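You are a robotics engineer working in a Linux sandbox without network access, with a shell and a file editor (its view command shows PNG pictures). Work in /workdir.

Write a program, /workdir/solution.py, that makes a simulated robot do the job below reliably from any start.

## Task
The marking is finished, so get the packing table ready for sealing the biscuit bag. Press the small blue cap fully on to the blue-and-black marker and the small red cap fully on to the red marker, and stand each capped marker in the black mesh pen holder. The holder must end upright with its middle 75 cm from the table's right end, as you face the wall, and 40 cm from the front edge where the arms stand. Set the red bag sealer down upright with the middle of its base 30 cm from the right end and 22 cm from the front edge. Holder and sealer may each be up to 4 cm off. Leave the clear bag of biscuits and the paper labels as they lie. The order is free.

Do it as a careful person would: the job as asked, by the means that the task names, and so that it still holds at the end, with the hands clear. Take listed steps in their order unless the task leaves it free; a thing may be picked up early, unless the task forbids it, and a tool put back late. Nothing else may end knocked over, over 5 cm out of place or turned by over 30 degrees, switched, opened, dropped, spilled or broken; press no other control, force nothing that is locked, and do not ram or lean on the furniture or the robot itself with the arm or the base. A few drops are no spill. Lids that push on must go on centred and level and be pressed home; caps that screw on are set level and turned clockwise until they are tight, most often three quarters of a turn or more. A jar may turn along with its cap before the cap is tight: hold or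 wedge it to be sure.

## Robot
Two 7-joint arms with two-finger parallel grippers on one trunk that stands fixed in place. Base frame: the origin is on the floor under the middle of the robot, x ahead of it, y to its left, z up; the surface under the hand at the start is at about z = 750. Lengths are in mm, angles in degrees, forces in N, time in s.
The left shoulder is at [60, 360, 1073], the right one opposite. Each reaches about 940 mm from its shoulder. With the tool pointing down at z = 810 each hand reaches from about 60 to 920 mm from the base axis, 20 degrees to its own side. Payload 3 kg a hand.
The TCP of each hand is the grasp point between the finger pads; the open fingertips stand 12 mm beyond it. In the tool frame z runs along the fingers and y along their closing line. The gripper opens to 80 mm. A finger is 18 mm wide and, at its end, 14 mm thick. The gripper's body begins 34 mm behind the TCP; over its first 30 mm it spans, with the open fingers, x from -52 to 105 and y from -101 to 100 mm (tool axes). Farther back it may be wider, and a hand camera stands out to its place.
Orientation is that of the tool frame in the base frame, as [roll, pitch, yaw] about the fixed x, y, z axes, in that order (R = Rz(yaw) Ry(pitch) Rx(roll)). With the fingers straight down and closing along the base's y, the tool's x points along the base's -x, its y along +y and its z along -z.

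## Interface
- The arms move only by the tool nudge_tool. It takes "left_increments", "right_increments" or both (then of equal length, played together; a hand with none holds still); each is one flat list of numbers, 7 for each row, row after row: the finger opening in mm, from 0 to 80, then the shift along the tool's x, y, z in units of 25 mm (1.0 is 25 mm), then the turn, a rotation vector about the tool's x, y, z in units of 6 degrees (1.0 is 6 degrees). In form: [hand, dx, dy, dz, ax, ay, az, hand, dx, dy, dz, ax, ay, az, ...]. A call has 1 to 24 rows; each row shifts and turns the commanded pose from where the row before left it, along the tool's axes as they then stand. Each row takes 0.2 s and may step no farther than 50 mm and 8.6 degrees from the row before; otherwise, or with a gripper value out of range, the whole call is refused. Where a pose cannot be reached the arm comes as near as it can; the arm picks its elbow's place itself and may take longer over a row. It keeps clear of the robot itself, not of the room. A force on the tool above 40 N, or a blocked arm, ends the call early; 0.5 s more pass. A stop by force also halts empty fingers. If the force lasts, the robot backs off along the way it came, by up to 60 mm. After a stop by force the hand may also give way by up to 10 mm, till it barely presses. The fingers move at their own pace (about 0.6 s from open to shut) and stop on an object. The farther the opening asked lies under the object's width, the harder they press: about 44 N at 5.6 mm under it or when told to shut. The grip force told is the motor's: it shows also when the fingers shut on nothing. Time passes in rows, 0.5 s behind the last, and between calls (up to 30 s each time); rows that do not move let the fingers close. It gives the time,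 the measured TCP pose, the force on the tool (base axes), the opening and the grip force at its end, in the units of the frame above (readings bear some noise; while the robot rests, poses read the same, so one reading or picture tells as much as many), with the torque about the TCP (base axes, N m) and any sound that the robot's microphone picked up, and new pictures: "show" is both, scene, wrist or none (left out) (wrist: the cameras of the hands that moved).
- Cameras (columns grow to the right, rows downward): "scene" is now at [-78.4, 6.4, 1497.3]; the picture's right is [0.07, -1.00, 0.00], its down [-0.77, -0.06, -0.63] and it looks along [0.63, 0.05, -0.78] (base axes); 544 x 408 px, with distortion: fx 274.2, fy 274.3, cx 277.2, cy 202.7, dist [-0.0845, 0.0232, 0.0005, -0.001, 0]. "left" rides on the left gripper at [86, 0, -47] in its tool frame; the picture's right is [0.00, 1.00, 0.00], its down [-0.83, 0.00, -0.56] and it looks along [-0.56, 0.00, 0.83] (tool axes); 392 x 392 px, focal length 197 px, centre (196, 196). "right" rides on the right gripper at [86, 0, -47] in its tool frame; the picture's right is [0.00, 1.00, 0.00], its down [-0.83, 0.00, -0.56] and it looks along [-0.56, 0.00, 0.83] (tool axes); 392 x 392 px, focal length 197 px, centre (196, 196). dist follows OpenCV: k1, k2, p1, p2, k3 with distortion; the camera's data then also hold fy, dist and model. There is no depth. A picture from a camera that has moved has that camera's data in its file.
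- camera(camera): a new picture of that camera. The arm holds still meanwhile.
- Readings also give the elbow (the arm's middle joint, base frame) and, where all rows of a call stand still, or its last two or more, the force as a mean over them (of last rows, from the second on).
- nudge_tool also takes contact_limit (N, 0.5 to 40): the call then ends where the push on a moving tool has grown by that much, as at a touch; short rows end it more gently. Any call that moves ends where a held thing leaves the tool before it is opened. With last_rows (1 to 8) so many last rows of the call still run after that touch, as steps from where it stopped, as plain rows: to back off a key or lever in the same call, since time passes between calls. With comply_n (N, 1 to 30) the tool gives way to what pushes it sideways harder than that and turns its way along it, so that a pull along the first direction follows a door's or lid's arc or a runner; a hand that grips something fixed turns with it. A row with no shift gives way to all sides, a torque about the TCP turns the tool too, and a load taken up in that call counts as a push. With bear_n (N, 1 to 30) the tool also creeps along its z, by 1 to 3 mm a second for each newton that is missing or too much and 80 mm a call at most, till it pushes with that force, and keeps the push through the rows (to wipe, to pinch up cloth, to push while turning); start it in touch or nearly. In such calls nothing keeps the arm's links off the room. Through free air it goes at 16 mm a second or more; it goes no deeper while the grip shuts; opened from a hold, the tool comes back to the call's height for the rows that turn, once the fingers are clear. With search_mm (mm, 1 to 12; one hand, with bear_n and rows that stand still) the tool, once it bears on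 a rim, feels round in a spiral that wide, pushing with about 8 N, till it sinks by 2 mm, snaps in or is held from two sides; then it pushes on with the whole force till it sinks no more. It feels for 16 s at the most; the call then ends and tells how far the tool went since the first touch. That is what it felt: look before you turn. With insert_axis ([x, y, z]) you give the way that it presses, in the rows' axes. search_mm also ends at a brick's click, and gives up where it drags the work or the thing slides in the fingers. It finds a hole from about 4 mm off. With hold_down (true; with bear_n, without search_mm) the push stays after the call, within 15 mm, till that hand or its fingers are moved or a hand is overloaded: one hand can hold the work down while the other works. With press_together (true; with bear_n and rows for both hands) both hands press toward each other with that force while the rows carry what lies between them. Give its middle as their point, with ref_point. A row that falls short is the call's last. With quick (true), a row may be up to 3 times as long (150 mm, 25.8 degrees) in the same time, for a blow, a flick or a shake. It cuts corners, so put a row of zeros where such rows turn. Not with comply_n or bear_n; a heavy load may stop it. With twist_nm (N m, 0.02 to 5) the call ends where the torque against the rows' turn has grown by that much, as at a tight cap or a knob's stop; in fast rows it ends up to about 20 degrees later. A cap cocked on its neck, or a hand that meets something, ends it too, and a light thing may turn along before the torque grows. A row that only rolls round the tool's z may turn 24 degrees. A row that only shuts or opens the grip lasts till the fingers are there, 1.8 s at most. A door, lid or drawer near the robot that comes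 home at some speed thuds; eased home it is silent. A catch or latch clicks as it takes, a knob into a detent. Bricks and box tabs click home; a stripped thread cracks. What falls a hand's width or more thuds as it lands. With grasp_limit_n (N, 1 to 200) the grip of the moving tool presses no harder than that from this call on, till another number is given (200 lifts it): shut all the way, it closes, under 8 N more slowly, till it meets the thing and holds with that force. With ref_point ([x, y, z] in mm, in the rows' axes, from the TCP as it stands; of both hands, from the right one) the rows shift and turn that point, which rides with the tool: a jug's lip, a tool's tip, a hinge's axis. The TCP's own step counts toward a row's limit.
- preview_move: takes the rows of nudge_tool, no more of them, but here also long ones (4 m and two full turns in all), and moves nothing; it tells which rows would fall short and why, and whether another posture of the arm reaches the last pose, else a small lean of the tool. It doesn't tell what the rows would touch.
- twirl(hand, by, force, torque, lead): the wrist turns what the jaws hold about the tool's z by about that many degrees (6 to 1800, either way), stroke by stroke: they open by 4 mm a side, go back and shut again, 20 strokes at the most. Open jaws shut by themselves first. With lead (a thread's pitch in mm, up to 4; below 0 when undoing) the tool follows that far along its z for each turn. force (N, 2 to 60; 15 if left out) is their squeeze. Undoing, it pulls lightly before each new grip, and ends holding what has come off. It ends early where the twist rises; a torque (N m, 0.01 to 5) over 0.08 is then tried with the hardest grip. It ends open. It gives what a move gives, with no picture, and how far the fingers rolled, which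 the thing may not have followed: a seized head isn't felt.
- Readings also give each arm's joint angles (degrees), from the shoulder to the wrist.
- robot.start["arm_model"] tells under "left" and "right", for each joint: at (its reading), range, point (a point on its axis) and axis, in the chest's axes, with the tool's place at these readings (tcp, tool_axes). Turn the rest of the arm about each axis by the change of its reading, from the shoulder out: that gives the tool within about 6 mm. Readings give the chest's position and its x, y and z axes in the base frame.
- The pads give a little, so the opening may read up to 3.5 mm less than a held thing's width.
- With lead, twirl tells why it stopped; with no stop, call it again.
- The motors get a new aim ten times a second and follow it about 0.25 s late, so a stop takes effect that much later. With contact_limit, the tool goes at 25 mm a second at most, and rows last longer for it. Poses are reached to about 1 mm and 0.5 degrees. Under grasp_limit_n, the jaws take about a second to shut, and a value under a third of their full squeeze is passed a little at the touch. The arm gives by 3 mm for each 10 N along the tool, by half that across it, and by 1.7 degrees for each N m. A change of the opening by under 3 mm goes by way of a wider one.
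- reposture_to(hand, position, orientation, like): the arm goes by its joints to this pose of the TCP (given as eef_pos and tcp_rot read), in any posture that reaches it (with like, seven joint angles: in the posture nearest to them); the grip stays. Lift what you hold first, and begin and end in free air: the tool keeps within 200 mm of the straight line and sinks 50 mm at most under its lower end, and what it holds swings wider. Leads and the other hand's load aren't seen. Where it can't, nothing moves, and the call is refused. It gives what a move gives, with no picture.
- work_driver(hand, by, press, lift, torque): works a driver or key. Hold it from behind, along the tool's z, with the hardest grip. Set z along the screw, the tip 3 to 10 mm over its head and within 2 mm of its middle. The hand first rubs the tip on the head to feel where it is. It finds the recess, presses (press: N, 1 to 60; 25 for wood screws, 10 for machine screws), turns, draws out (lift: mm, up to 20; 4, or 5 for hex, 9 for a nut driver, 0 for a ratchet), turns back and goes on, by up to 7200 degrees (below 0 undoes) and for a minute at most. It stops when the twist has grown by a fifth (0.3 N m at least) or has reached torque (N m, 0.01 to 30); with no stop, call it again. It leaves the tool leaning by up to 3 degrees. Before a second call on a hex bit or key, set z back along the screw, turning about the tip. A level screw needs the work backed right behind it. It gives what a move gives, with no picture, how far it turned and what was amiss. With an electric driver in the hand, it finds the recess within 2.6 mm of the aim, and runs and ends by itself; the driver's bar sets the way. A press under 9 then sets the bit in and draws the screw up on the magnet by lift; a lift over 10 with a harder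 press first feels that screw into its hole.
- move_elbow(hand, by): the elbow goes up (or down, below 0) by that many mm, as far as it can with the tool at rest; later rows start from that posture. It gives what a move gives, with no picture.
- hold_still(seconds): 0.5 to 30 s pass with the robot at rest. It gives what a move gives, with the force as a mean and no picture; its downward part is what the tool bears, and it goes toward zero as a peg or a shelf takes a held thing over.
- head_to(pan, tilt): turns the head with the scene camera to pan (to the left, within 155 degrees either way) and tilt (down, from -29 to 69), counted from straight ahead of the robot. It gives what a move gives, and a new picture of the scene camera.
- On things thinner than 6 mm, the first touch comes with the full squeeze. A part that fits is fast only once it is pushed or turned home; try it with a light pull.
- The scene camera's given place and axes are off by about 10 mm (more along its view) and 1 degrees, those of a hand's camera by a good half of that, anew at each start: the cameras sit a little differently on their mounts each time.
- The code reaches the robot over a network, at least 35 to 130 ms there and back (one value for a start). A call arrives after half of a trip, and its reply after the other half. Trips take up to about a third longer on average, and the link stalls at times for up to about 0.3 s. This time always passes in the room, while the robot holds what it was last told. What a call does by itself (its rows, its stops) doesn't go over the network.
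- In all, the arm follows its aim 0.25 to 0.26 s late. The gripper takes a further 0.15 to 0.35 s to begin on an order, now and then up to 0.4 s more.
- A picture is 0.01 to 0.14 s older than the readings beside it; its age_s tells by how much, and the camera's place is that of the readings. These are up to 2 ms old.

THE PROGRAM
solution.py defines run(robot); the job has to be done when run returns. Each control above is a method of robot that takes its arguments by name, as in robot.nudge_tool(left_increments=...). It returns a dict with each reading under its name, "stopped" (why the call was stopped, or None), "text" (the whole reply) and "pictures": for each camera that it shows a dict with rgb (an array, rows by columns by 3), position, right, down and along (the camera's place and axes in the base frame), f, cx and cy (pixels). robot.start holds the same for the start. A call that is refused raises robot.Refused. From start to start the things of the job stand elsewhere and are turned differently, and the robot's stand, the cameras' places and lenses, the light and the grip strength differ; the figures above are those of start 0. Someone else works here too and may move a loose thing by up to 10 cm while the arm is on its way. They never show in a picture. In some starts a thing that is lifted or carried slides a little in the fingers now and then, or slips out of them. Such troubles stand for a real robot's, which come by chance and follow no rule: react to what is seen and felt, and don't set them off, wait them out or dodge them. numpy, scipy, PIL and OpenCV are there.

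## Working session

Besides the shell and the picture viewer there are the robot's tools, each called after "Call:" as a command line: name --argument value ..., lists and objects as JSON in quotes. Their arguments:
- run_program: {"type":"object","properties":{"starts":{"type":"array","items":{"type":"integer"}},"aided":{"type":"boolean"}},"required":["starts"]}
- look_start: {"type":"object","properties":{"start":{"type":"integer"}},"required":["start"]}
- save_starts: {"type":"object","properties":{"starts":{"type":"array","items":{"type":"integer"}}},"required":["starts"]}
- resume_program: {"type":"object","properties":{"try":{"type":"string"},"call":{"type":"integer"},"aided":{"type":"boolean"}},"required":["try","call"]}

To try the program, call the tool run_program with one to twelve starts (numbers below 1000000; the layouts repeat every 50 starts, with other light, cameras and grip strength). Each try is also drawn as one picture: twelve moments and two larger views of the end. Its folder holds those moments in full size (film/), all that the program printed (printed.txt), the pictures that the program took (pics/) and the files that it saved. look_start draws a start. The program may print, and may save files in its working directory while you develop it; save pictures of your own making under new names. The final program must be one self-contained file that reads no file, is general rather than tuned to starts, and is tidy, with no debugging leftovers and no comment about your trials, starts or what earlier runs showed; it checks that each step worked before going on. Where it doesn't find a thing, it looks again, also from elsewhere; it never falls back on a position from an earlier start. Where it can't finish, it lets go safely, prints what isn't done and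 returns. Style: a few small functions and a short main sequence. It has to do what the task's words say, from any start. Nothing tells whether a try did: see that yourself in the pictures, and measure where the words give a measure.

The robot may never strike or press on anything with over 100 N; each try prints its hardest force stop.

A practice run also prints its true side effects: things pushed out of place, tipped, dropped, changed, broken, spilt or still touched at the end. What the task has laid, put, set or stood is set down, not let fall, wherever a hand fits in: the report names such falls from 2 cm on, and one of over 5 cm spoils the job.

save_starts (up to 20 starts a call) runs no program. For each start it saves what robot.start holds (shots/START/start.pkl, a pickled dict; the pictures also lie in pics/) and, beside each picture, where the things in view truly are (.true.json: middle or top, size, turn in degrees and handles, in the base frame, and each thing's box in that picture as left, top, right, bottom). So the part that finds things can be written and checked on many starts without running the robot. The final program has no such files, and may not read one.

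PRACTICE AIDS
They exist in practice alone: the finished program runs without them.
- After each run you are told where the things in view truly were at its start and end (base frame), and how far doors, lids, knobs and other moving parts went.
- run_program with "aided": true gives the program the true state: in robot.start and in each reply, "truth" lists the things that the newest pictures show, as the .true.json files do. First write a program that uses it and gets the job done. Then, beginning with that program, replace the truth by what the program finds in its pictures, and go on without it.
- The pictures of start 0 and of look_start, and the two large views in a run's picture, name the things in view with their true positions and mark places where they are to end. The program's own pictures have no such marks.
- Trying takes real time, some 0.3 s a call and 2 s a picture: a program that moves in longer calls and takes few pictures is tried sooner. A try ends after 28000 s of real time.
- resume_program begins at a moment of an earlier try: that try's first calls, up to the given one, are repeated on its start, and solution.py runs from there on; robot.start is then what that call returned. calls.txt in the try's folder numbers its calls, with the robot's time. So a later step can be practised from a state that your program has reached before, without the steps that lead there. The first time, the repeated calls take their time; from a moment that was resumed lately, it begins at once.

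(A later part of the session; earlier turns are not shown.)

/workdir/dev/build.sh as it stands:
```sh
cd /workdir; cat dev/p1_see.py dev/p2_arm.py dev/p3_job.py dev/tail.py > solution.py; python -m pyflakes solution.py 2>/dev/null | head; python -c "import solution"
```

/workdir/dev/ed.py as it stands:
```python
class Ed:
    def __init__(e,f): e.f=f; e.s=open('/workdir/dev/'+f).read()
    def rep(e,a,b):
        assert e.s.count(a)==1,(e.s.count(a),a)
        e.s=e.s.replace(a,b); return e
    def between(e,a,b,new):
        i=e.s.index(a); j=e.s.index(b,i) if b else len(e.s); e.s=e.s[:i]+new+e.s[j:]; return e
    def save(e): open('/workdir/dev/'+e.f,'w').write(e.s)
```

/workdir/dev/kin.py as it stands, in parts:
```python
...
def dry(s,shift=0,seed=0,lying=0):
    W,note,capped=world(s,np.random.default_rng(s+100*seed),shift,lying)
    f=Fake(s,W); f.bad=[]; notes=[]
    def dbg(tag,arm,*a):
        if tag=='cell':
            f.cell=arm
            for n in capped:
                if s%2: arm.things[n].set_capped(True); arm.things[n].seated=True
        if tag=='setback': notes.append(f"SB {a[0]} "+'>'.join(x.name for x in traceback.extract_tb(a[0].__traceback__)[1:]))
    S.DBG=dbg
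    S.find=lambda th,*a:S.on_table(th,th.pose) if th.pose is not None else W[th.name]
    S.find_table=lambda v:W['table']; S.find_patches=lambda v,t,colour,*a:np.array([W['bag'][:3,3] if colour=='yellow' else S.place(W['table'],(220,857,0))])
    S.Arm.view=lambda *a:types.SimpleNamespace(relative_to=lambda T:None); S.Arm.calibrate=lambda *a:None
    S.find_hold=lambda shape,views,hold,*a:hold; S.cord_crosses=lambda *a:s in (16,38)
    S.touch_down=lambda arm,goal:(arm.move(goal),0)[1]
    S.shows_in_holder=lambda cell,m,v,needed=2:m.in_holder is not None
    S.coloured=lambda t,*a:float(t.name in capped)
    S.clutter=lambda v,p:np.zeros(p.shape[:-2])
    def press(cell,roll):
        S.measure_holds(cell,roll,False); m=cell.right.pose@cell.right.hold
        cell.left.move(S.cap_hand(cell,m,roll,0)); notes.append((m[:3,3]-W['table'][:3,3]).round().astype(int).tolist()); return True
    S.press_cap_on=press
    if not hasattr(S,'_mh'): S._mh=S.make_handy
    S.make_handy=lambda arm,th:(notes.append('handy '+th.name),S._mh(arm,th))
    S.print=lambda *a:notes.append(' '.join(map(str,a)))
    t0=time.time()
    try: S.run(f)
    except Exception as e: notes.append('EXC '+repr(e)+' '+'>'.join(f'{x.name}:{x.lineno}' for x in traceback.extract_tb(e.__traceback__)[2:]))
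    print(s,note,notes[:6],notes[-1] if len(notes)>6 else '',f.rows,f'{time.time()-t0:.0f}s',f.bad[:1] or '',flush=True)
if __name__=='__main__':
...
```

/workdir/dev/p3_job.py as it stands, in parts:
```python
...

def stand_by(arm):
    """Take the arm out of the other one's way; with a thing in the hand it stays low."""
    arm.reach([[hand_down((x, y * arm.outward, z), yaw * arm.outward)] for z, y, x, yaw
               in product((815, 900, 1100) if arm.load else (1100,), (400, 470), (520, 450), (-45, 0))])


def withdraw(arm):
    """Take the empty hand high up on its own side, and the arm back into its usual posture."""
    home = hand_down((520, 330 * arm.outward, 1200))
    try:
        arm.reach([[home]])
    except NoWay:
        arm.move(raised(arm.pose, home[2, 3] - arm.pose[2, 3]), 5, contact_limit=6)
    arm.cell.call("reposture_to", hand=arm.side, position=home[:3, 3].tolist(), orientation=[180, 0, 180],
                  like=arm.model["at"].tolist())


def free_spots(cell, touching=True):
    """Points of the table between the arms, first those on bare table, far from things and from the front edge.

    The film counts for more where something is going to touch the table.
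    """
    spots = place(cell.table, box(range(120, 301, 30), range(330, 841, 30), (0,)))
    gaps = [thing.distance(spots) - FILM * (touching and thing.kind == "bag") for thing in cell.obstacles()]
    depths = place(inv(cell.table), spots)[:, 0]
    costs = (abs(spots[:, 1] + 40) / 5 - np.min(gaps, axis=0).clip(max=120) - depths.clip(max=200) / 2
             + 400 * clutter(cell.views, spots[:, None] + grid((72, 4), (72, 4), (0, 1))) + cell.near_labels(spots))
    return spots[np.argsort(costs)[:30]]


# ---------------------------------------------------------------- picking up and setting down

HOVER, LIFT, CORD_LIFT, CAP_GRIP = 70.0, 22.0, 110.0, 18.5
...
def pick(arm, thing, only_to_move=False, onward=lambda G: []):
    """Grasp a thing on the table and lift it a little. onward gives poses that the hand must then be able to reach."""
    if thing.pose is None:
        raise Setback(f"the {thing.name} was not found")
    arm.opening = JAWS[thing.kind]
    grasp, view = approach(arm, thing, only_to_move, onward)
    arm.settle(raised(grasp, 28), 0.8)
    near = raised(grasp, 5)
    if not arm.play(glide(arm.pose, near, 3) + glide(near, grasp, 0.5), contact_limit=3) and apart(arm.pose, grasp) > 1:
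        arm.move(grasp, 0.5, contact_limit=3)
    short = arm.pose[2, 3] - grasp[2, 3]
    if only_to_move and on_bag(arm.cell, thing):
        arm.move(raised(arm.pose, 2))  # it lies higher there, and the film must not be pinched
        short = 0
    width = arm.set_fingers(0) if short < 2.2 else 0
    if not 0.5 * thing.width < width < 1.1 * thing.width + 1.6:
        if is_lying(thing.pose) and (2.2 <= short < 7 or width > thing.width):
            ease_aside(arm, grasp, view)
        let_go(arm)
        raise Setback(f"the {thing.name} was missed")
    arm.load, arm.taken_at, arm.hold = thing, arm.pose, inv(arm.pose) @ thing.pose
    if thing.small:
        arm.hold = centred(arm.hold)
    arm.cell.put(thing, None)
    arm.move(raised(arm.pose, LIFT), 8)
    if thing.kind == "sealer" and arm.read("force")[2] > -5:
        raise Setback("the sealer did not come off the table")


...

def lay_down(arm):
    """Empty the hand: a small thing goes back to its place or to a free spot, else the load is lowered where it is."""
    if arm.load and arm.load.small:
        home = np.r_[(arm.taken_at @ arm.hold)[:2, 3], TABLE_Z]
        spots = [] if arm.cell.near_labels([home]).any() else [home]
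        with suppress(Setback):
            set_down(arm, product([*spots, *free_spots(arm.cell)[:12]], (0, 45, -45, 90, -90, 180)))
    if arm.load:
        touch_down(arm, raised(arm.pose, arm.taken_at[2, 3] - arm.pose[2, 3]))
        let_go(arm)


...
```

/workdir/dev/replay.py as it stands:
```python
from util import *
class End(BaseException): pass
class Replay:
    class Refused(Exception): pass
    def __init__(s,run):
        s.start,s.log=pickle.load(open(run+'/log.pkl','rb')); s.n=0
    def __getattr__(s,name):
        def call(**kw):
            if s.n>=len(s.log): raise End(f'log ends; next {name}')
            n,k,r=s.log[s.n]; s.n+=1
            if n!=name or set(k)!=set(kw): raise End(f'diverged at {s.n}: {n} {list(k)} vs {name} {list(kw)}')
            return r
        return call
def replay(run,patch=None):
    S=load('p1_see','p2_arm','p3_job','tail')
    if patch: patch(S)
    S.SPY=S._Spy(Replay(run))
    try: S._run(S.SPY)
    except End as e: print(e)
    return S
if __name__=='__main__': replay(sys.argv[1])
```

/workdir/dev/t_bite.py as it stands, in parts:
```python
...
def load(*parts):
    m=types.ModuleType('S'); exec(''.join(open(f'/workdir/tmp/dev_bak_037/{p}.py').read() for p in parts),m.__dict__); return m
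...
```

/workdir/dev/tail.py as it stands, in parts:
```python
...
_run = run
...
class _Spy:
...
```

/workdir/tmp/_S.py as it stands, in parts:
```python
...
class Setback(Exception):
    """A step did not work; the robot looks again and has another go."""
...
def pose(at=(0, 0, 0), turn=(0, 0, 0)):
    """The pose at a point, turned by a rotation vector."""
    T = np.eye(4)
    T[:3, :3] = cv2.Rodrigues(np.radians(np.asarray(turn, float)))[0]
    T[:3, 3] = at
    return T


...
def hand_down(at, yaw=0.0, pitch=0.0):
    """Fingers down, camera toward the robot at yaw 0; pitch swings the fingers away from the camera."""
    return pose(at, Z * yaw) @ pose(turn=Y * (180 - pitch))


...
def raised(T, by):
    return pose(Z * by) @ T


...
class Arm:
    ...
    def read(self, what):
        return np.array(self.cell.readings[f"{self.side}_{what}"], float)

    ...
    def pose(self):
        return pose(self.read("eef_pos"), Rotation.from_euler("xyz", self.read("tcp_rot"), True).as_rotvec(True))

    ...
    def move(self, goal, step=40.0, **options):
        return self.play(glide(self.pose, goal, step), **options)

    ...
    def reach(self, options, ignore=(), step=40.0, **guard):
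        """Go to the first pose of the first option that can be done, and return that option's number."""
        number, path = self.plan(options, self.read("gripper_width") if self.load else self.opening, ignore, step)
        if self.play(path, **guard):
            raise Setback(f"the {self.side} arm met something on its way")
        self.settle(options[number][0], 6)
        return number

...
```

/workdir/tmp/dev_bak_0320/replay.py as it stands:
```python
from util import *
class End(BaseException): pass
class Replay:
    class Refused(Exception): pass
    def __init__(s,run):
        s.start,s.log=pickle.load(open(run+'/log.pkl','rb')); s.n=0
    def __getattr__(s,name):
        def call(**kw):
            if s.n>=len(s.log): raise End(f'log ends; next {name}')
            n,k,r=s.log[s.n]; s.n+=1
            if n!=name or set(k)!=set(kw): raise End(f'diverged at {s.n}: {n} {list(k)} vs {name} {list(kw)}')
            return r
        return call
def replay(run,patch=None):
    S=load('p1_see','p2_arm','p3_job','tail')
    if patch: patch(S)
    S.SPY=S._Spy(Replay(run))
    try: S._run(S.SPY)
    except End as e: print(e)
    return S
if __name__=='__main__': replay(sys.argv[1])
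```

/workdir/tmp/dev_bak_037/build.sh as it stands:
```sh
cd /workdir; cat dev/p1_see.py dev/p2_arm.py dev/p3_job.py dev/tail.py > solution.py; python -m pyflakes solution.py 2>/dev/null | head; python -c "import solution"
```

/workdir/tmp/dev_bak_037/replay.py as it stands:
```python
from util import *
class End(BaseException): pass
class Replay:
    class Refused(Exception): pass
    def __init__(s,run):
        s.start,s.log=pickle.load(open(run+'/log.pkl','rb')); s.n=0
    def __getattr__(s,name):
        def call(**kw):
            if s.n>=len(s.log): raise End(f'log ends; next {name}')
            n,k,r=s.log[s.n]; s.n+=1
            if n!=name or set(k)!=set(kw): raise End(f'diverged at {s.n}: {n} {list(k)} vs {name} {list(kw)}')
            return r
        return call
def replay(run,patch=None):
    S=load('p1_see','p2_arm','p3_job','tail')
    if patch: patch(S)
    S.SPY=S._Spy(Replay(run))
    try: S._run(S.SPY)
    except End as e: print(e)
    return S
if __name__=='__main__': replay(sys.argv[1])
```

```bash
cd /workdir/dev; cat calls.py; cat > /tmp/tr.py <<'EOF'
import sys; sys.path.insert(0,'/workdir/dev')
from replay import *
import traceback
run=sys.argv[1]; a,b=int(sys.argv[2]),int(sys.argv[3])
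class R(Replay):
    def __getattr__(s,name):
        f=Replay.__getattr__(s,name)
        def call(**kw):
            r=f(**kw)
            if s.n>b: raise End('stop')
            if s.n>=a and name!='camera':
                st=[x.name for x in traceback.extract_stack() if x.name not in('call','<module>','play','run','do','_run','move')]
                side='left' if 'left_increments' in kw or kw.get('hand')=='left' else 'right'
                print(s.n,'>'.join(st[-4:]),side[0],len(kw.get(side+'_increments',[]))//7,np.round(r[side+'_eef_pos']).astype(int).tolist(),np.round(r[side+'_joint angles']).astype(int).tolist(),r[side+'_gripper_width'],(r['stopped'] or '')[:25])
            return r
        return call
S=load('p1_see','p2_arm','p3_job','tail'); S.SPY=S._Spy(R(run))
try: S._run(S.SPY)
except End as e: print(e)
EOF
cp /tmp/tr.py tr.py; export OMP_NUM_THREADS=1 OPENBLAS_NUM_THREADS=1; python tr.py ../runs/043_start140 22 150 | grep -v 'settle' | cut -c1-150
```

```text
"""python dev/calls.py RUN first last: one line a call"""
from util import *
start,log=pickle.load(open(sys.argv[1]+'/log.pkl','rb'))
for i in range(int(sys.argv[2])-1,min(len(log),int(sys.argv[3]))):
    n,k,r=log[i]
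    if n!='nudge_tool': print(i+1,n,k); continue
    for h in ('left','right'):
        if h+'_increments' in k:
            print(i+1,h[0],len(k[h+'_increments'])//7,r[h+'_eef_pos'],r[h+'_tcp_rot'],'F',r[h+'_force'],'T',r[h+'_ft_torque'],'w',r[h+'_gripper_width'],r[h+'_grip_force'],k.get('contact_limit',''),(r['stopped'] or '')[14:60])
23 cap_marker>fetch>stand_by>reach l 17 [522, 400, 1099] [2, -16, -6, 132, -2, 64, -49] 18.8 
24 fetch>pick>approach>reach r 13 [538, -249, 834] [6, 16, 7, 139, -4, 25, 16] 20.7 
29 cap_marker>fetch>pick r 18 [537, -250, 763] [8, 27, 4, 137, -7, 16, 18] 20.7 
30 cap_marker>fetch>pick>set_fingers r 5 [536, -250, 763] [8, 27, 4, 137, -7, 16, 18] 8.7 
31 cap_marker>fetch>pick r 3 [536, -250, 784] [7, 24, 5, 138, -6, 18, 18] 8.7 
32 cap_marker>fetch>stand_by>reach r 6 [520, -399, 816] [-20, 16, 13, 144, -10, 21, -42] 8.7 
33 fetch>pick>approach>reach l 23 [570, -198, 839] [38, 55, 15, 70, -15, 57, 34] 27.9 
38 cap_marker>fetch>pick l 18 [571, -199, 768] [38, 63, 14, 67, -15, 52, 34] 27.9 
39 cap_marker>fetch>pick>set_fingers l 5 [571, -199, 769] [38, 63, 14, 67, -15, 52, 34] 9.5 
40 cap_marker>fetch>pick l 3 [570, -199, 790] [38, 60, 14, 68, -15, 53, 34] 9.5 
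41 cap_marker>stand_by>reach r 1 [520, -400, 815] [-20, 16, 13, 144, -11, 20, -42] 8.7 
42 cap_marker>meet>reach l 9 [592, -239, 931] [14, 53, 42, 87, 11, 20, 25] 9.5 
43 cap_marker>meet>reach r 12 [592, -340, 841] [-60, 40, 51, 126, 22, 40, -121] 8.7 
44 cap_marker>press_cap_on>measure_holds l 2 [622, -244, 876] [16, 62, 40, 77, 9, 23, 22] 9.5 
46 cap_marker>press_cap_on>measure_holds l 2 [595, -259, 908] [17, 58, 41, 81, 7, 22, 26] 9.5 
53 cap_marker>press_cap_on l 7 [593, -282, 888] [21, 62, 39, 76, 7, 21, 27] 9.5 
54 cap_marker>press_cap_on l 15 [593, -297, 875] [24, 65, 38, 70, 6, 22, 27] 9.5 stopped in row 14 (left h
55 cap_marker>press_cap_on l 5 [593, -298, 873] [24, 66, 38, 70, 6, 23, 27] 9.5 stopped in row 5 (left ha
56 cap_marker>press_cap_on l 1 [593, -298, 872] [24, 66, 38, 70, 6, 23, 27] 9.5 
57 cap_marker>set_fingers r 5 [592, -346, 837] [-59, 40, 51, 126, 22, 39, -121] 25.7 
58 cap_marker r 2 [592, -380, 873] [-64, 35, 52, 125, 22, 46, -121] 25.7 
59 stand_marker>stand_by>reach r 12 [450, -402, 1100] [-64, -46, 48, 141, 34, 76, -80] 25.7 
60 stand_marker>reach l 14 [714, 66, 984] [10, 32, 20, 89, -23, 55, 4] 9.5 
61 stand_marker>side_look>reach r 11 [624, -106, 1050] [-82, -30, 97, 118, 60, 52, -72] 80.0 
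64 stand_marker>touch_down l 24 [712, 66, 888] [12, 39, 17, 92, -27, 46, 8] 9.5 
65 stand_marker>touch_down l 19 [712, 66, 878] [12, 40, 16, 92, -27, 45, 8] 9.5 stopped in row 9 (left ha
66 stand_marker>let_go>set_fingers l 5 [712, 66, 878] [12, 40, 16, 92, -27, 45, 8] 25.6 
67 stand_marker>let_go l 4 [712, 66, 947] [11, 34, 18, 91, -24, 51, 5] 25.6 
70 cap_marker>fetch>stand_by>reach l 14 [519, 400, 1102] [-11, -16, 5, 132, 2, 64, -51] 25.6 
71 fetch>pick>approach>reach r 24 [405, 82, 869] [-73, -35, 124, 122, 42, 45, -156] 21.0 
72 fetch>pick>approach>reach r 1 [405, 80, 832] [-77, -38, 129, 122, 46, 42, -159] 21.0 
76 cap_marker>fetch>pick r 18 [404, 78, 763] [-83, -46, 138, 120, 55, 36, -164] 21.0 stopped in row 18 (right 
77 cap_marker>fetch>pick>set_fingers r 5 [404, 78, 763] [-83, -46, 138, 120, 55, 36, -164] 8.6 
78 cap_marker>fetch>pick r 3 [404, 78, 784] [-81, -43, 135, 121, 52, 38, -163] 8.6 
79 cap_marker>fetch>stand_by>reach r 18 [518, -399, 816] [-109, -48, 111, 138, 70, 48, -96] 8.6 
80 fetch>pick>approach>reach l 15 [601, 100, 838] [8, 30, 18, 116, -14, 37, 15] 28.5 
84 cap_marker>fetch>pick l 18 [600, 101, 769] [9, 39, 16, 114, -19, 30, 19] 28.5 
85 cap_marker>fetch>pick>set_fingers l 5 [600, 100, 769] [9, 39, 16, 114, -19, 30, 19] 9.5 
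86 cap_marker>fetch>pick l 3 [600, 101, 791] [8, 36, 17, 115, -18, 32, 18] 9.5 
87 cap_marker>stand_by>reach r 1 [520, -401, 815] [-109, -48, 111, 138, 70, 48, -96] 8.6 
88 cap_marker>meet>reach l 10 [591, -208, 918] [11, 50, 41, 92, 9, 21, 24] 9.5 
93 recover>lay_down>touch_down l 24 [594, -208, 822] [13, 62, 40, 88, 6, 16, 20] 9.5 
94 recover>lay_down>touch_down l 11 [595, -208, 785] [14, 66, 39, 85, 6, 15, 19] 9.5 stopped in row 11 (left h
95 recover>lay_down>let_go>set_fingers l 5 [594, -208, 785] [14, 66, 39, 85, 6, 15, 19] 25.2 
96 recover>lay_down>let_go l 4 [594, -208, 855] [12, 57, 40, 89, 7, 18, 22] 25.2 
97 recover>withdraw>reach l 23 [518, 331, 1200] [-26, -21, 25, 119, 9, 80, -4] 25.2 
98 recover>withdraw l 0 [520, 330, 1200] [6, -18, -2, 119, -1, 79, 4] 25.2 
99 recover>lay_down>set_down>reach r 22 [404, 79, 785] [-81, -43, 135, 121, 52, 37, -163] 8.6 
100 recover>lay_down>set_down>touch_down r 24 [404, 79, 762] [-83, -46, 138, 120, 55, 36, -165] 8.6 stopped in row 17 (right 
101 lay_down>set_down>let_go>set_fingers r 5 [404, 79, 762] [-83, -46, 138, 120, 55, 36, -165] 24.6 
102 recover>lay_down>set_down>let_go r 4 [405, 79, 832] [-76, -38, 129, 123, 47, 41, -160] 24.6 
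103 recover>withdraw>reach r 24 [473, -170, 1201] [-49, -41, 54, 118, 32, 89, -74] 24.6 
104 recover>withdraw>reach r 9 [519, -330, 1200] [-75, -44, 56, 117, 35, 91, -26] 24.6 
105 recover>withdraw r 0 [520, -330, 1200] [4, -18, -1, 119, 0, 79, 4] 24.6 
106 survey>look_from>reach r 7 [470, -430, 1111] [0, -5, -7, 116, -4, 99, -7] 79.5 
108 survey>look_from>reach r 7 [619, -270, 1129] [8, 9, 1, 97, 2, 86, 8] 79.5 
110 survey>look_from>reach l 10 [600, 99, 1110] [16, 16, 10, 90, -1, 86, 7] 80.0 
112 survey>look_from>reach l 7 [471, 290, 1099] [6, -10, 2, 123, 3, 89, 7] 80.0 
114 cap_marker>fetch>stand_by>reach l 10 [519, 400, 1100] [5, -16, -9, 132, -3, 65, -48] 80.0 
115 fetch>pick>approach>reach r 24 [412, 66, 1130] [29, -1, 22, 111, 1, 70, -124] 20.9 
116 fetch>pick>approach>reach r 9 [404, 80, 833] [34, 25, 17, 125, -14, 32, -120] 20.9 
122 cap_marker>fetch>pick r 18 [403, 78, 763] [37, 35, 13, 123, -18, 24, -116] 20.9 
123 cap_marker>fetch>pick>set_fingers r 5 [403, 78, 762] [37, 35, 13, 123, -18, 24, -116] 8.3 
124 cap_marker>fetch>pick r 3 [404, 78, 785] [36, 32, 15, 124, -18, 27, -117] 8.3 
125 cap_marker>fetch>stand_by>reach r 18 [520, -399, 814] [14, 17, -17, 144, 14, 20, -60] 8.3 
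126 fetch>make_handy>stand_by>reach r 1 [520, -400, 816] [14, 16, -17, 144, 14, 21, -60] 8.3 
127 make_handy>lay_down>set_down>reach r 22 [403, 78, 784] [35, 32, 15, 124, -18, 27, -116] 8.3 
128 make_handy>lay_down>set_down>touch_down r 24 [403, 78, 762] [36, 35, 14, 123, -19, 25, -115] 8.3 stopped in row 18 (right 
129 lay_down>set_down>let_go>set_fingers r 5 [403, 78, 762] [36, 35, 14, 123, -19, 25, -115] 24.5 
130 make_handy>lay_down>set_down>let_go r 4 [402, 77, 832] [32, 25, 19, 126, -15, 31, -118] 24.5 
131 fetch>make_handy>stand_by>reach l 2 [520, 400, 1100] [5, -16, -9, 132, -3, 64, -48] 28.2 
132 fetch>make_handy>stand_by>reach r 24 [522, -400, 1103] [-9, -16, 3, 131, 1, 65, -51] 27.5 
133 fetch>make_handy>stand_by>reach l 2 [520, 400, 1100] [5, -16, -9, 132, -3, 64, -48] 28.2 
134 fetch>make_handy>stand_by>reach r 2 [520, -400, 1099] [-8, -16, 3, 132, 1, 64, -51] 27.5 
135 fetch>make_handy>stand_by>reach l 1 [520, 399, 1100] [5, -16, -9, 132, -3, 64, -47] 28.2 
136 make_room>carry>stand_by>reach l 2 [520, 399, 1100] [5, -16, -9, 132, -3, 64, -47] 28.2 
137 carry>pick>approach>reach r 9 [743, -196, 1075] [5, 29, 11, 78, -6, 74, 29] 71.4 
140 make_handy>make_room>carry>pick r 18 [740, -199, 1005] [5, 30, 10, 86, -6, 64, 30] 71.4 
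141 make_room>carry>pick>set_fingers r 5 [740, -198, 1005] [5, 30, 10, 86, -6, 64, 30] 36.6 
142 make_handy>make_room>carry>pick r 3 [740, -200, 1027] [5, 30, 10, 84, -6, 68, 30] 36.6 
143 make_room>carry>set_down>reach r 5 [756, -88, 1027] [15, 41, 11, 65, -8, 75, 40] 41.3 
144 make_room>carry>set_down>touch_down r 24 [757, -87, 1012] [15, 41, 11, 67, -8, 73, 39] 41.3 stopped in row 15 (right 
145 carry>set_down>let_go>set_fingers r 5 [757, -86, 1012] [15, 42, 11, 66, -8, 73, 39] 71.5 
146 make_room>carry>set_down>let_go r 4 [757, -86, 1082] [16, 42, 11, 56, -8, 83, 38] 71.4 
147 SETBACK the sealer is not where it was do>do>cap_marker>fetch>make_handy>make_room>carry>sight
148 recover>withdraw>reach l 9 [520, 330, 1201] [2, -18, 1, 119, 0, 79, 4] 28.2 
149 recover>withdraw l 0 [520, 330, 1200] [5, -18, -2, 119, 0, 79, 4] 28.2 
150 recover>withdraw>reach r 10 [518, -330, 1200] [0, -19, 3, 120, 1, 79, 3] 71.4 
stop
```

View /workdir/runs/043_start140/film.png

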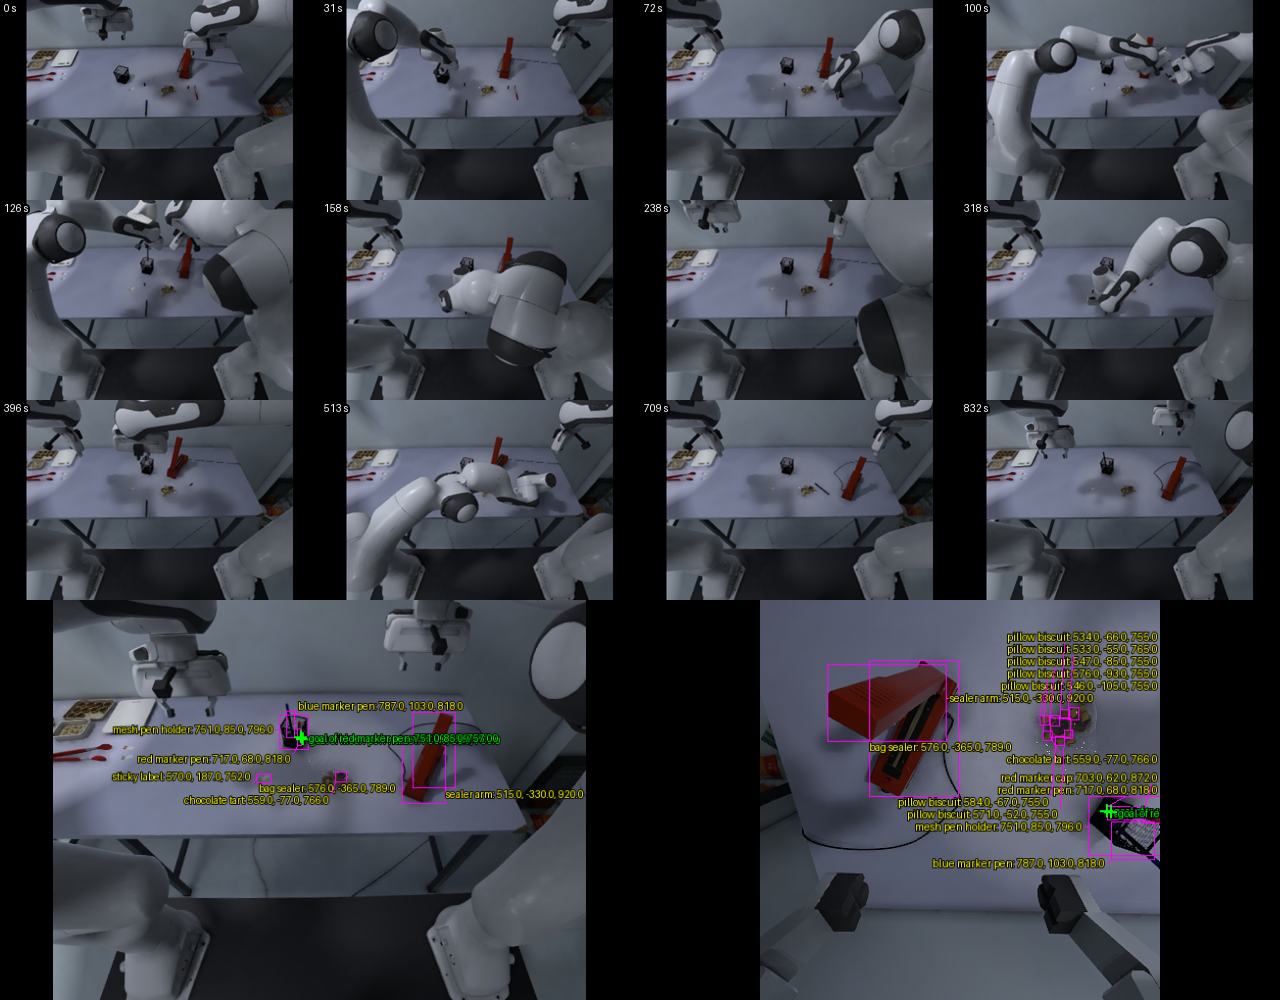

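```bash
cd /workdir/dev && export OMP_NUM_THREADS=1 OPENBLAS_NUM_THREADS=1; python - <<'EOF'
from util import *
start,log=pickle.load(open('../runs/043_start140/log.pkl','rb'))
for i in (87,91):
    print([l for l in log[i][2]['text'].splitlines() if not l.startswith(('left_','right_','chest','head','clock'))], log[i][2]['right_elbow'], log[i][2]['left_elbow'])
for pat in ('035_*','034_*','043_*'):
    out=[]
    for run in sorted(glob.glob('../runs/'+pat)):
        start,log=pickle.load(open(run+'/log.pkl','rb'))
        R=[r for n,k,r in log if isinstance(r,dict) and 'right_joint angles' in r]
        out.append(tuple(int(max(abs(r[s+'_joint angles'][2]) for r in R)) for s in ('left','right'))+(int(min(r['right_elbow'][2] for r in R)),int(max(r['right_elbow'][1] for r in R))))
    print(pat,out)
EOF
python tr.py ../runs/043_start140 186 262 | grep -v 'settle\|set_fingers\|survey\|withdraw' | cut -c1-125
```

```text
['left hand out of reach, approached as far as the arm can: row 10 (row 10: the arm would meet the other arm; short by 34.0 mm and 4.0 degrees)', "left joints allow a turn about the tool's z of: [0.0, -30.0]"] [218.7, -143.8, 1259.1] [322.6, 252.7, 1230.1]
['left hand out of reach, approached as far as the arm can: row 1 (row 1: the arm would meet the other arm; short by 33.0 mm and 4.0 degrees)', "left joints allow a turn about the tool's z of: [0.0, -30.0]"] [218.7, -143.8, 1259.1] [322.6, 252.7, 1230.1]
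035_* [(109, 47, 1205, -174), (52, 42, 1206, -174), (122, 137, 1225, -148), (71, 32, 1201, -173), (77, 47, 1200, -166), (77, 64, 1163, -152), (59, 55, 1234, -167), (68, 46, 1203, -190), (53, 128, 1167, -163), (67, 47, 1222, -144)]
034_* [(65, 52, 1211, -152), (40, 59, 1163, -172), (67, 36, 1190, -173), (119, 109, 1243, -164), (79, 46, 1203, -169), (111, 42, 1211, -173), (53, 41, 1189, -173), (62, 43, 1175, -153), (54, 49, 1209, -168), (46, 136, 1242, -164)]
043_* [(50, 137, 1153, -85), (48, 145, 1246, -88), (56, 145, 1195, -68), (57, 143, 1206, -68), (44, 145, 1225, -80), (56, 143, 1247, -84), (64, 153, 1271, -102), (62, 144, 1165, -82), (61, 144, 1226, -76), (51, 144, 1233, -85)]
147 SETBACK the sealer is not where it was do>do>cap_marker>fetch>make_handy>make_room>carry>sight
186 fetch>make_handy>set_down>reach r 18 [531, -305, 785] [31, 24, -20, 140, 25, 19, -24] 8.9 
187 fetch>make_handy>set_down>touch_down r 24 [531, -304, 762] [28, 28, -16, 139, 28, 16, -26] 8.9 stopped in row 17 (right 
189 fetch>make_handy>set_down>let_go r 4 [530, -304, 832] [35, 16, -26, 142, 17, 24, -18] 25.1 
190 cap_marker>fetch>stand_by>reach r 12 [520, -400, 1100] [38, -21, -39, 132, -14, 66, -39] 25.1 
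191 fetch>pick>approach>reach l 20 [527, -305, 836] [53, 65, 14, 55, -51, 60, -84] 27.9 
197 cap_marker>fetch>pick l 18 [526, -306, 765] [54, 75, 12, 47, -51, 58, -82] 27.9 
199 cap_marker>fetch>pick l 3 [526, -306, 787] [54, 71, 12, 50, -51, 58, -82] 9.0 
200 cap_marker>fetch>stand_by>reach l 23 [518, 400, 815] [-8, 16, 3, 145, -2, 20, -48] 9.0 
201 fetch>pick>approach>reach r 24 [403, 76, 870] [76, 21, -23, 126, 14, 36, -139] 21.0 
202 fetch>pick>approach>reach r 1 [403, 77, 832] [75, 26, -22, 125, 18, 32, -142] 21.0 
208 cap_marker>fetch>pick r 18 [405, 77, 763] [71, 35, -17, 123, 23, 25, -146] 21.0 
210 cap_marker>fetch>pick r 3 [405, 77, 784] [72, 32, -19, 124, 21, 27, -144] 8.2 
211 cap_marker>stand_by>reach r 19 [519, -401, 816] [53, 28, -52, 141, 48, 30, -84] 8.2 
212 cap_marker>meet>reach l 24 [530, 168, 1001] [21, -8, 2, 152, 4, 8, -148] 9.0 
213 cap_marker>meet>reach l 24 [548, -125, 1001] [22, 20, 25, 115, -128, 30, -164] 9.0 
214 cap_marker>meet>reach l 4 [549, -149, 931] [28, 30, 23, 112, -137, 40, -168] 9.0 
215 cap_marker>meet>reach r 12 [562, -250, 839] [30, 25, -29, 129, 74, 60, -146] 8.2 
216 cap_marker>press_cap_on>measure_holds l 2 [581, -151, 874] [26, 40, 22, 105, -142, 42, -166] 9.0 
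218 cap_marker>press_cap_on>measure_holds l 2 [551, -169, 908] [29, 35, 24, 108, -136, 42, -170] 9.0 
225 cap_marker>press_cap_on l 8 [552, -189, 887] [31, 40, 23, 104, -136, 45, -170] 9.0 
226 cap_marker>press_cap_on l 15 [552, -205, 872] [33, 43, 23, 100, -136, 45, -171] 9.0 stopped in row 15 (left h
227 cap_marker>press_cap_on l 4 [553, -209, 870] [33, 44, 22, 100, -136, 46, -171] 9.0 stopped in row 4 (left ha
228 cap_marker>press_cap_on l 1 [553, -208, 870] [33, 44, 22, 100, -136, 46, -171] 9.0 
230 cap_marker r 2 [562, -292, 870] [28, 21, -32, 130, 68, 62, -143] 26.4 
231 stand_marker>stand_by>reach r 12 [520, -402, 1100] [26, -18, -29, 132, -10, 65, -42] 26.4 
232 stand_marker>reach l 24 [653, -72, 1057] [6, 24, 32, 105, -109, 24, -64] 9.0 
233 stand_marker>reach l 24 [779, 101, 1056] [-14, 31, 36, 98, -81, 19, 73] 9.0 
234 stand_marker>reach l 3 [784, 108, 987] [-9, 36, 29, 96, -93, 17, 92] 9.0 
235 stand_marker>side_look>reach r 9 [739, -169, 1130] [27, 26, -22, 78, 30, 76, -86] 80.1 
237 SETBACK the holder is not where it was do>do>stand_marker>sight
240 recover>lay_down>set_down>reach l 24 [569, -126, 1018] [26, 38, 40, 87, -76, 86, -21] 9.0 
241 recover>lay_down>set_down>reach l 16 [511, -191, 789] [45, 71, 34, 61, -81, 95, -45] 9.0 
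242 recover>lay_down>set_down>touch_down l 24 [512, -192, 767] [46, 74, 32, 58, -81, 94, -44] 9.0 stopped in row 17 (left h
244 recover>lay_down>set_down>let_go l 4 [511, -191, 836] [44, 65, 33, 65, -78, 96, -46] 24.9 
255 carry>stand_by>reach l 9 [520, 400, 1100] [5, -16, -9, 132, -3, 64, -48] 80.0 
256 carry>pick>approach>reach r 8 [742, -122, 1075] [18, 33, 1, 71, 0, 76, 48] 72.2 
262 carry>pick r 18 [742, -127, 1006] [18, 34, 1, 79, 0, 67, 49] 72.2 
stop
```

```bash
cd /workdir/dev && python - <<'EOF'
from ed import Ed
e=Ed('p3_job.py')
e.between('def stand_by(arm):','def free_spots','''def withdraw(arm):
    """Take the empty hand high up on its own side, and the arm back into its usual posture."""
    home = hand_down((520, 330 * arm.outward, 1200))
    try:
        arm.reach([[home]])
    except NoWay:
        arm.move(raised(arm.pose, home[2, 3] - arm.pose[2, 3]), 5, contact_limit=6)
    with suppress(arm.cell.robot.Refused):
        arm.cell.call("reposture_to", hand=arm.side, position=home[:3, 3].tolist(), orientation=[180, 0, 180],
                      like=arm.model["at"].tolist())


def untwist(arm):
    """The elbow wanders from move to move; it is set right before it can get in the other arm's way."""
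    if not arm.load and abs(arm.read("joint angles")[2]) > 30:
        withdraw(arm)


def stand_by(arm):
    """Take the arm out of the other one's way; with a thing in the hand it stays low."""
    untwist(arm)
    arm.reach([[hand_down((x, y * arm.outward, z), yaw * arm.outward)] for z, y, x, yaw
               in product((815, 900, 1100) if arm.load else (1100,), (400, 470), (520, 450), (-45, 0))])


''')
e.rep('''        raise Setback(f"the {thing.name} was not found")
''','''        raise Setback(f"the {thing.name} was not found")
    untwist(arm)
''')
e.rep('''        lay_down(arm)
        with suppress(cell.robot.Refused):
            withdraw(arm)
''','''        lay_down(arm)
        withdraw(arm)
''')
e.save()
EOF
sh build.sh; export OMP_NUM_THREADS=1 OPENBLAS_NUM_THREADS=1
python - <<'EOF'
s=open('/workdir/dev/kin.py').read()
s=s.replace("q=q2\n","q=q2; f.q3[arm.side]=max(f.q3[arm.side],int(abs(q[2])))\n").replace("f.bad=[];","f.bad=[]; f.q3={'left':0,'right':0};").replace("f.rows,f'{time","f.rows,*f.q3.values(),f'{time")
open('/workdir/dev/kin.py','w').write(s)
EOF
(python kin.py 0 20 > ../tmp/k0.txt 2>&1 &) ; python kin.py 20 40 > ../tmp/k1.txt 2>&1; sleep 25; cat ../tmp/k0.txt ../tmp/k1.txt | sed "s/'The table is ready.'/ok/" | cut -c1-200
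```

```text
0  [[210, 420, 85], [210, 420, 85], ok]  620 58 142 8s 
1  [[210, 420, 85], [210, 420, 85], ok]  647 59 147 9s 
2  [[180, 420, 85], [180, 420, 85], ok]  617 58 80 8s 
3  [[210, 420, 85], [210, 420, 85], ok]  628 61 75 10s 
4  [[210, 420, 85], [210, 420, 85], ok]  624 58 146 8s 
5  [[210, 420, 85], [210, 420, 85], ok]  632 65 145 10s 
6  [[180, 420, 85], [180, 420, 85], ok]  636 74 151 9s 
7  [[210, 420, 85], [210, 420, 85], ok]  645 59 147 8s 
8  [[210, 420, 85], [210, 420, 85], ok]  627 51 63 9s 
9  [[300, 690, 85], [120, 450, 85], ok]  664 81 137 11s 
10  [[180, 420, 85], [180, 420, 85], ok]  634 65 155 6s 
11  [[180, 420, 85], [180, 420, 85], ok]  618 57 150 7s 
12  [[150, 420, 85], [150, 420, 85], ok]  610 62 66 8s 
13  [[210, 420, 85], [210, 420, 85], ok]  620 52 69 11s 
14  [[150, 420, 85], [150, 420, 85], ok]  636 63 153 8s 
15  [[210, 420, 85], [210, 420, 85], ok]  631 68 145 8s 
16  [[210, 420, 85], [210, 420, 85], ok]  635 56 82 7s 
17  [[210, 420, 85], [210, 420, 85], ok]  624 57 147 8s 
18  [[210, 420, 85], [210, 420, 85], ok]  615 67 150 8s 
19  [[210, 420, 85], [210, 420, 85], ok]  618 64 145 8s 
20  [[150, 420, 85], [150, 420, 85], ok]  639 70 152 8s 
21  [[210, 420, 85], [210, 420, 85], ok]  636 70 146 9s 
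22  [[180, 420, 85], [180, 420, 85], ok]  643 62 149 9s 
23  [[180, 420, 85], [180, 420, 85], ok]  621 66 149 10s 
24  [[210, 420, 85], [210, 420, 85], ok]  636 67 147 7s 
25  [[210, 420, 85], [210, 420, 85], ok]  627 67 150 8s 
26  [[180, 420, 85], [180, 420, 85], ok]  633 55 73 7s 
27  [[180, 390, 85], [180, 390, 85], ok]  644 77 153 10s 
28  [[180, 420, 85], [180, 420, 85], ok]  612 58 81 9s 
29  [[180, 420, 85], [180, 420, 85], ok]  611 59 81 7s 
30  [[180, 420, 85], [180, 420, 85], ok]  634 65 147 10s 
31  [[270, 450, 85], [270, 450, 85], ok]  622 51 63 8s 
32  [[150, 450, 85], [150, 450, 85], ok]  673 72 48 12s 
33  [[210, 420, 85], [210, 420, 85], ok]  621 65 66 10s 
34  [[180, 420, 85], [180, 420, 85], ok]  637 58 155 9s 
35  [[180, 420, 85], [180, 420, 85], ok]  637 61 75 10s 
36  [[270, 450, 85], [270, 450, 85], ok]  608 49 56 8s 
37  [[210, 420, 85], [210, 420, 85], ok]  621 57 65 9s 
38  [[210, 420, 85], [210, 420, 85], ok]  653 58 153 10s 
39  [[210, 420, 85], [210, 420, 85], ok]  604 52 64 7s 
```

```bash
cd /workdir; cat > dev/elbow.py <<'EOF'
from util import *
out=[]
for run in sorted(glob.glob('/workdir/runs/'+sys.argv[1]+'_*')):
    start,log=pickle.load(open(run+'/log.pkl','rb'))
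    R=[r for n,k,r in log if isinstance(r,dict) and 'right_joint angles' in r]
    odd=[(i+1,l[:110]) for i,(n,k,r) in enumerate(log) for l in (r.get('text','') if isinstance(r,dict) else 'REFUSED '+r).splitlines() if 'out of reach' in l or 'REFUSED' in l]
    print(run.split('start')[-1],*(int(max(abs(r[s+'_joint angles'][2]) for r in R)) for s in ('left','right')),int(max(r['right_elbow'][1] for r in R)),sum(n=='reposture_to' for n,_,_ in log),odd[:2])
EOF
```

```text
(no output)
```

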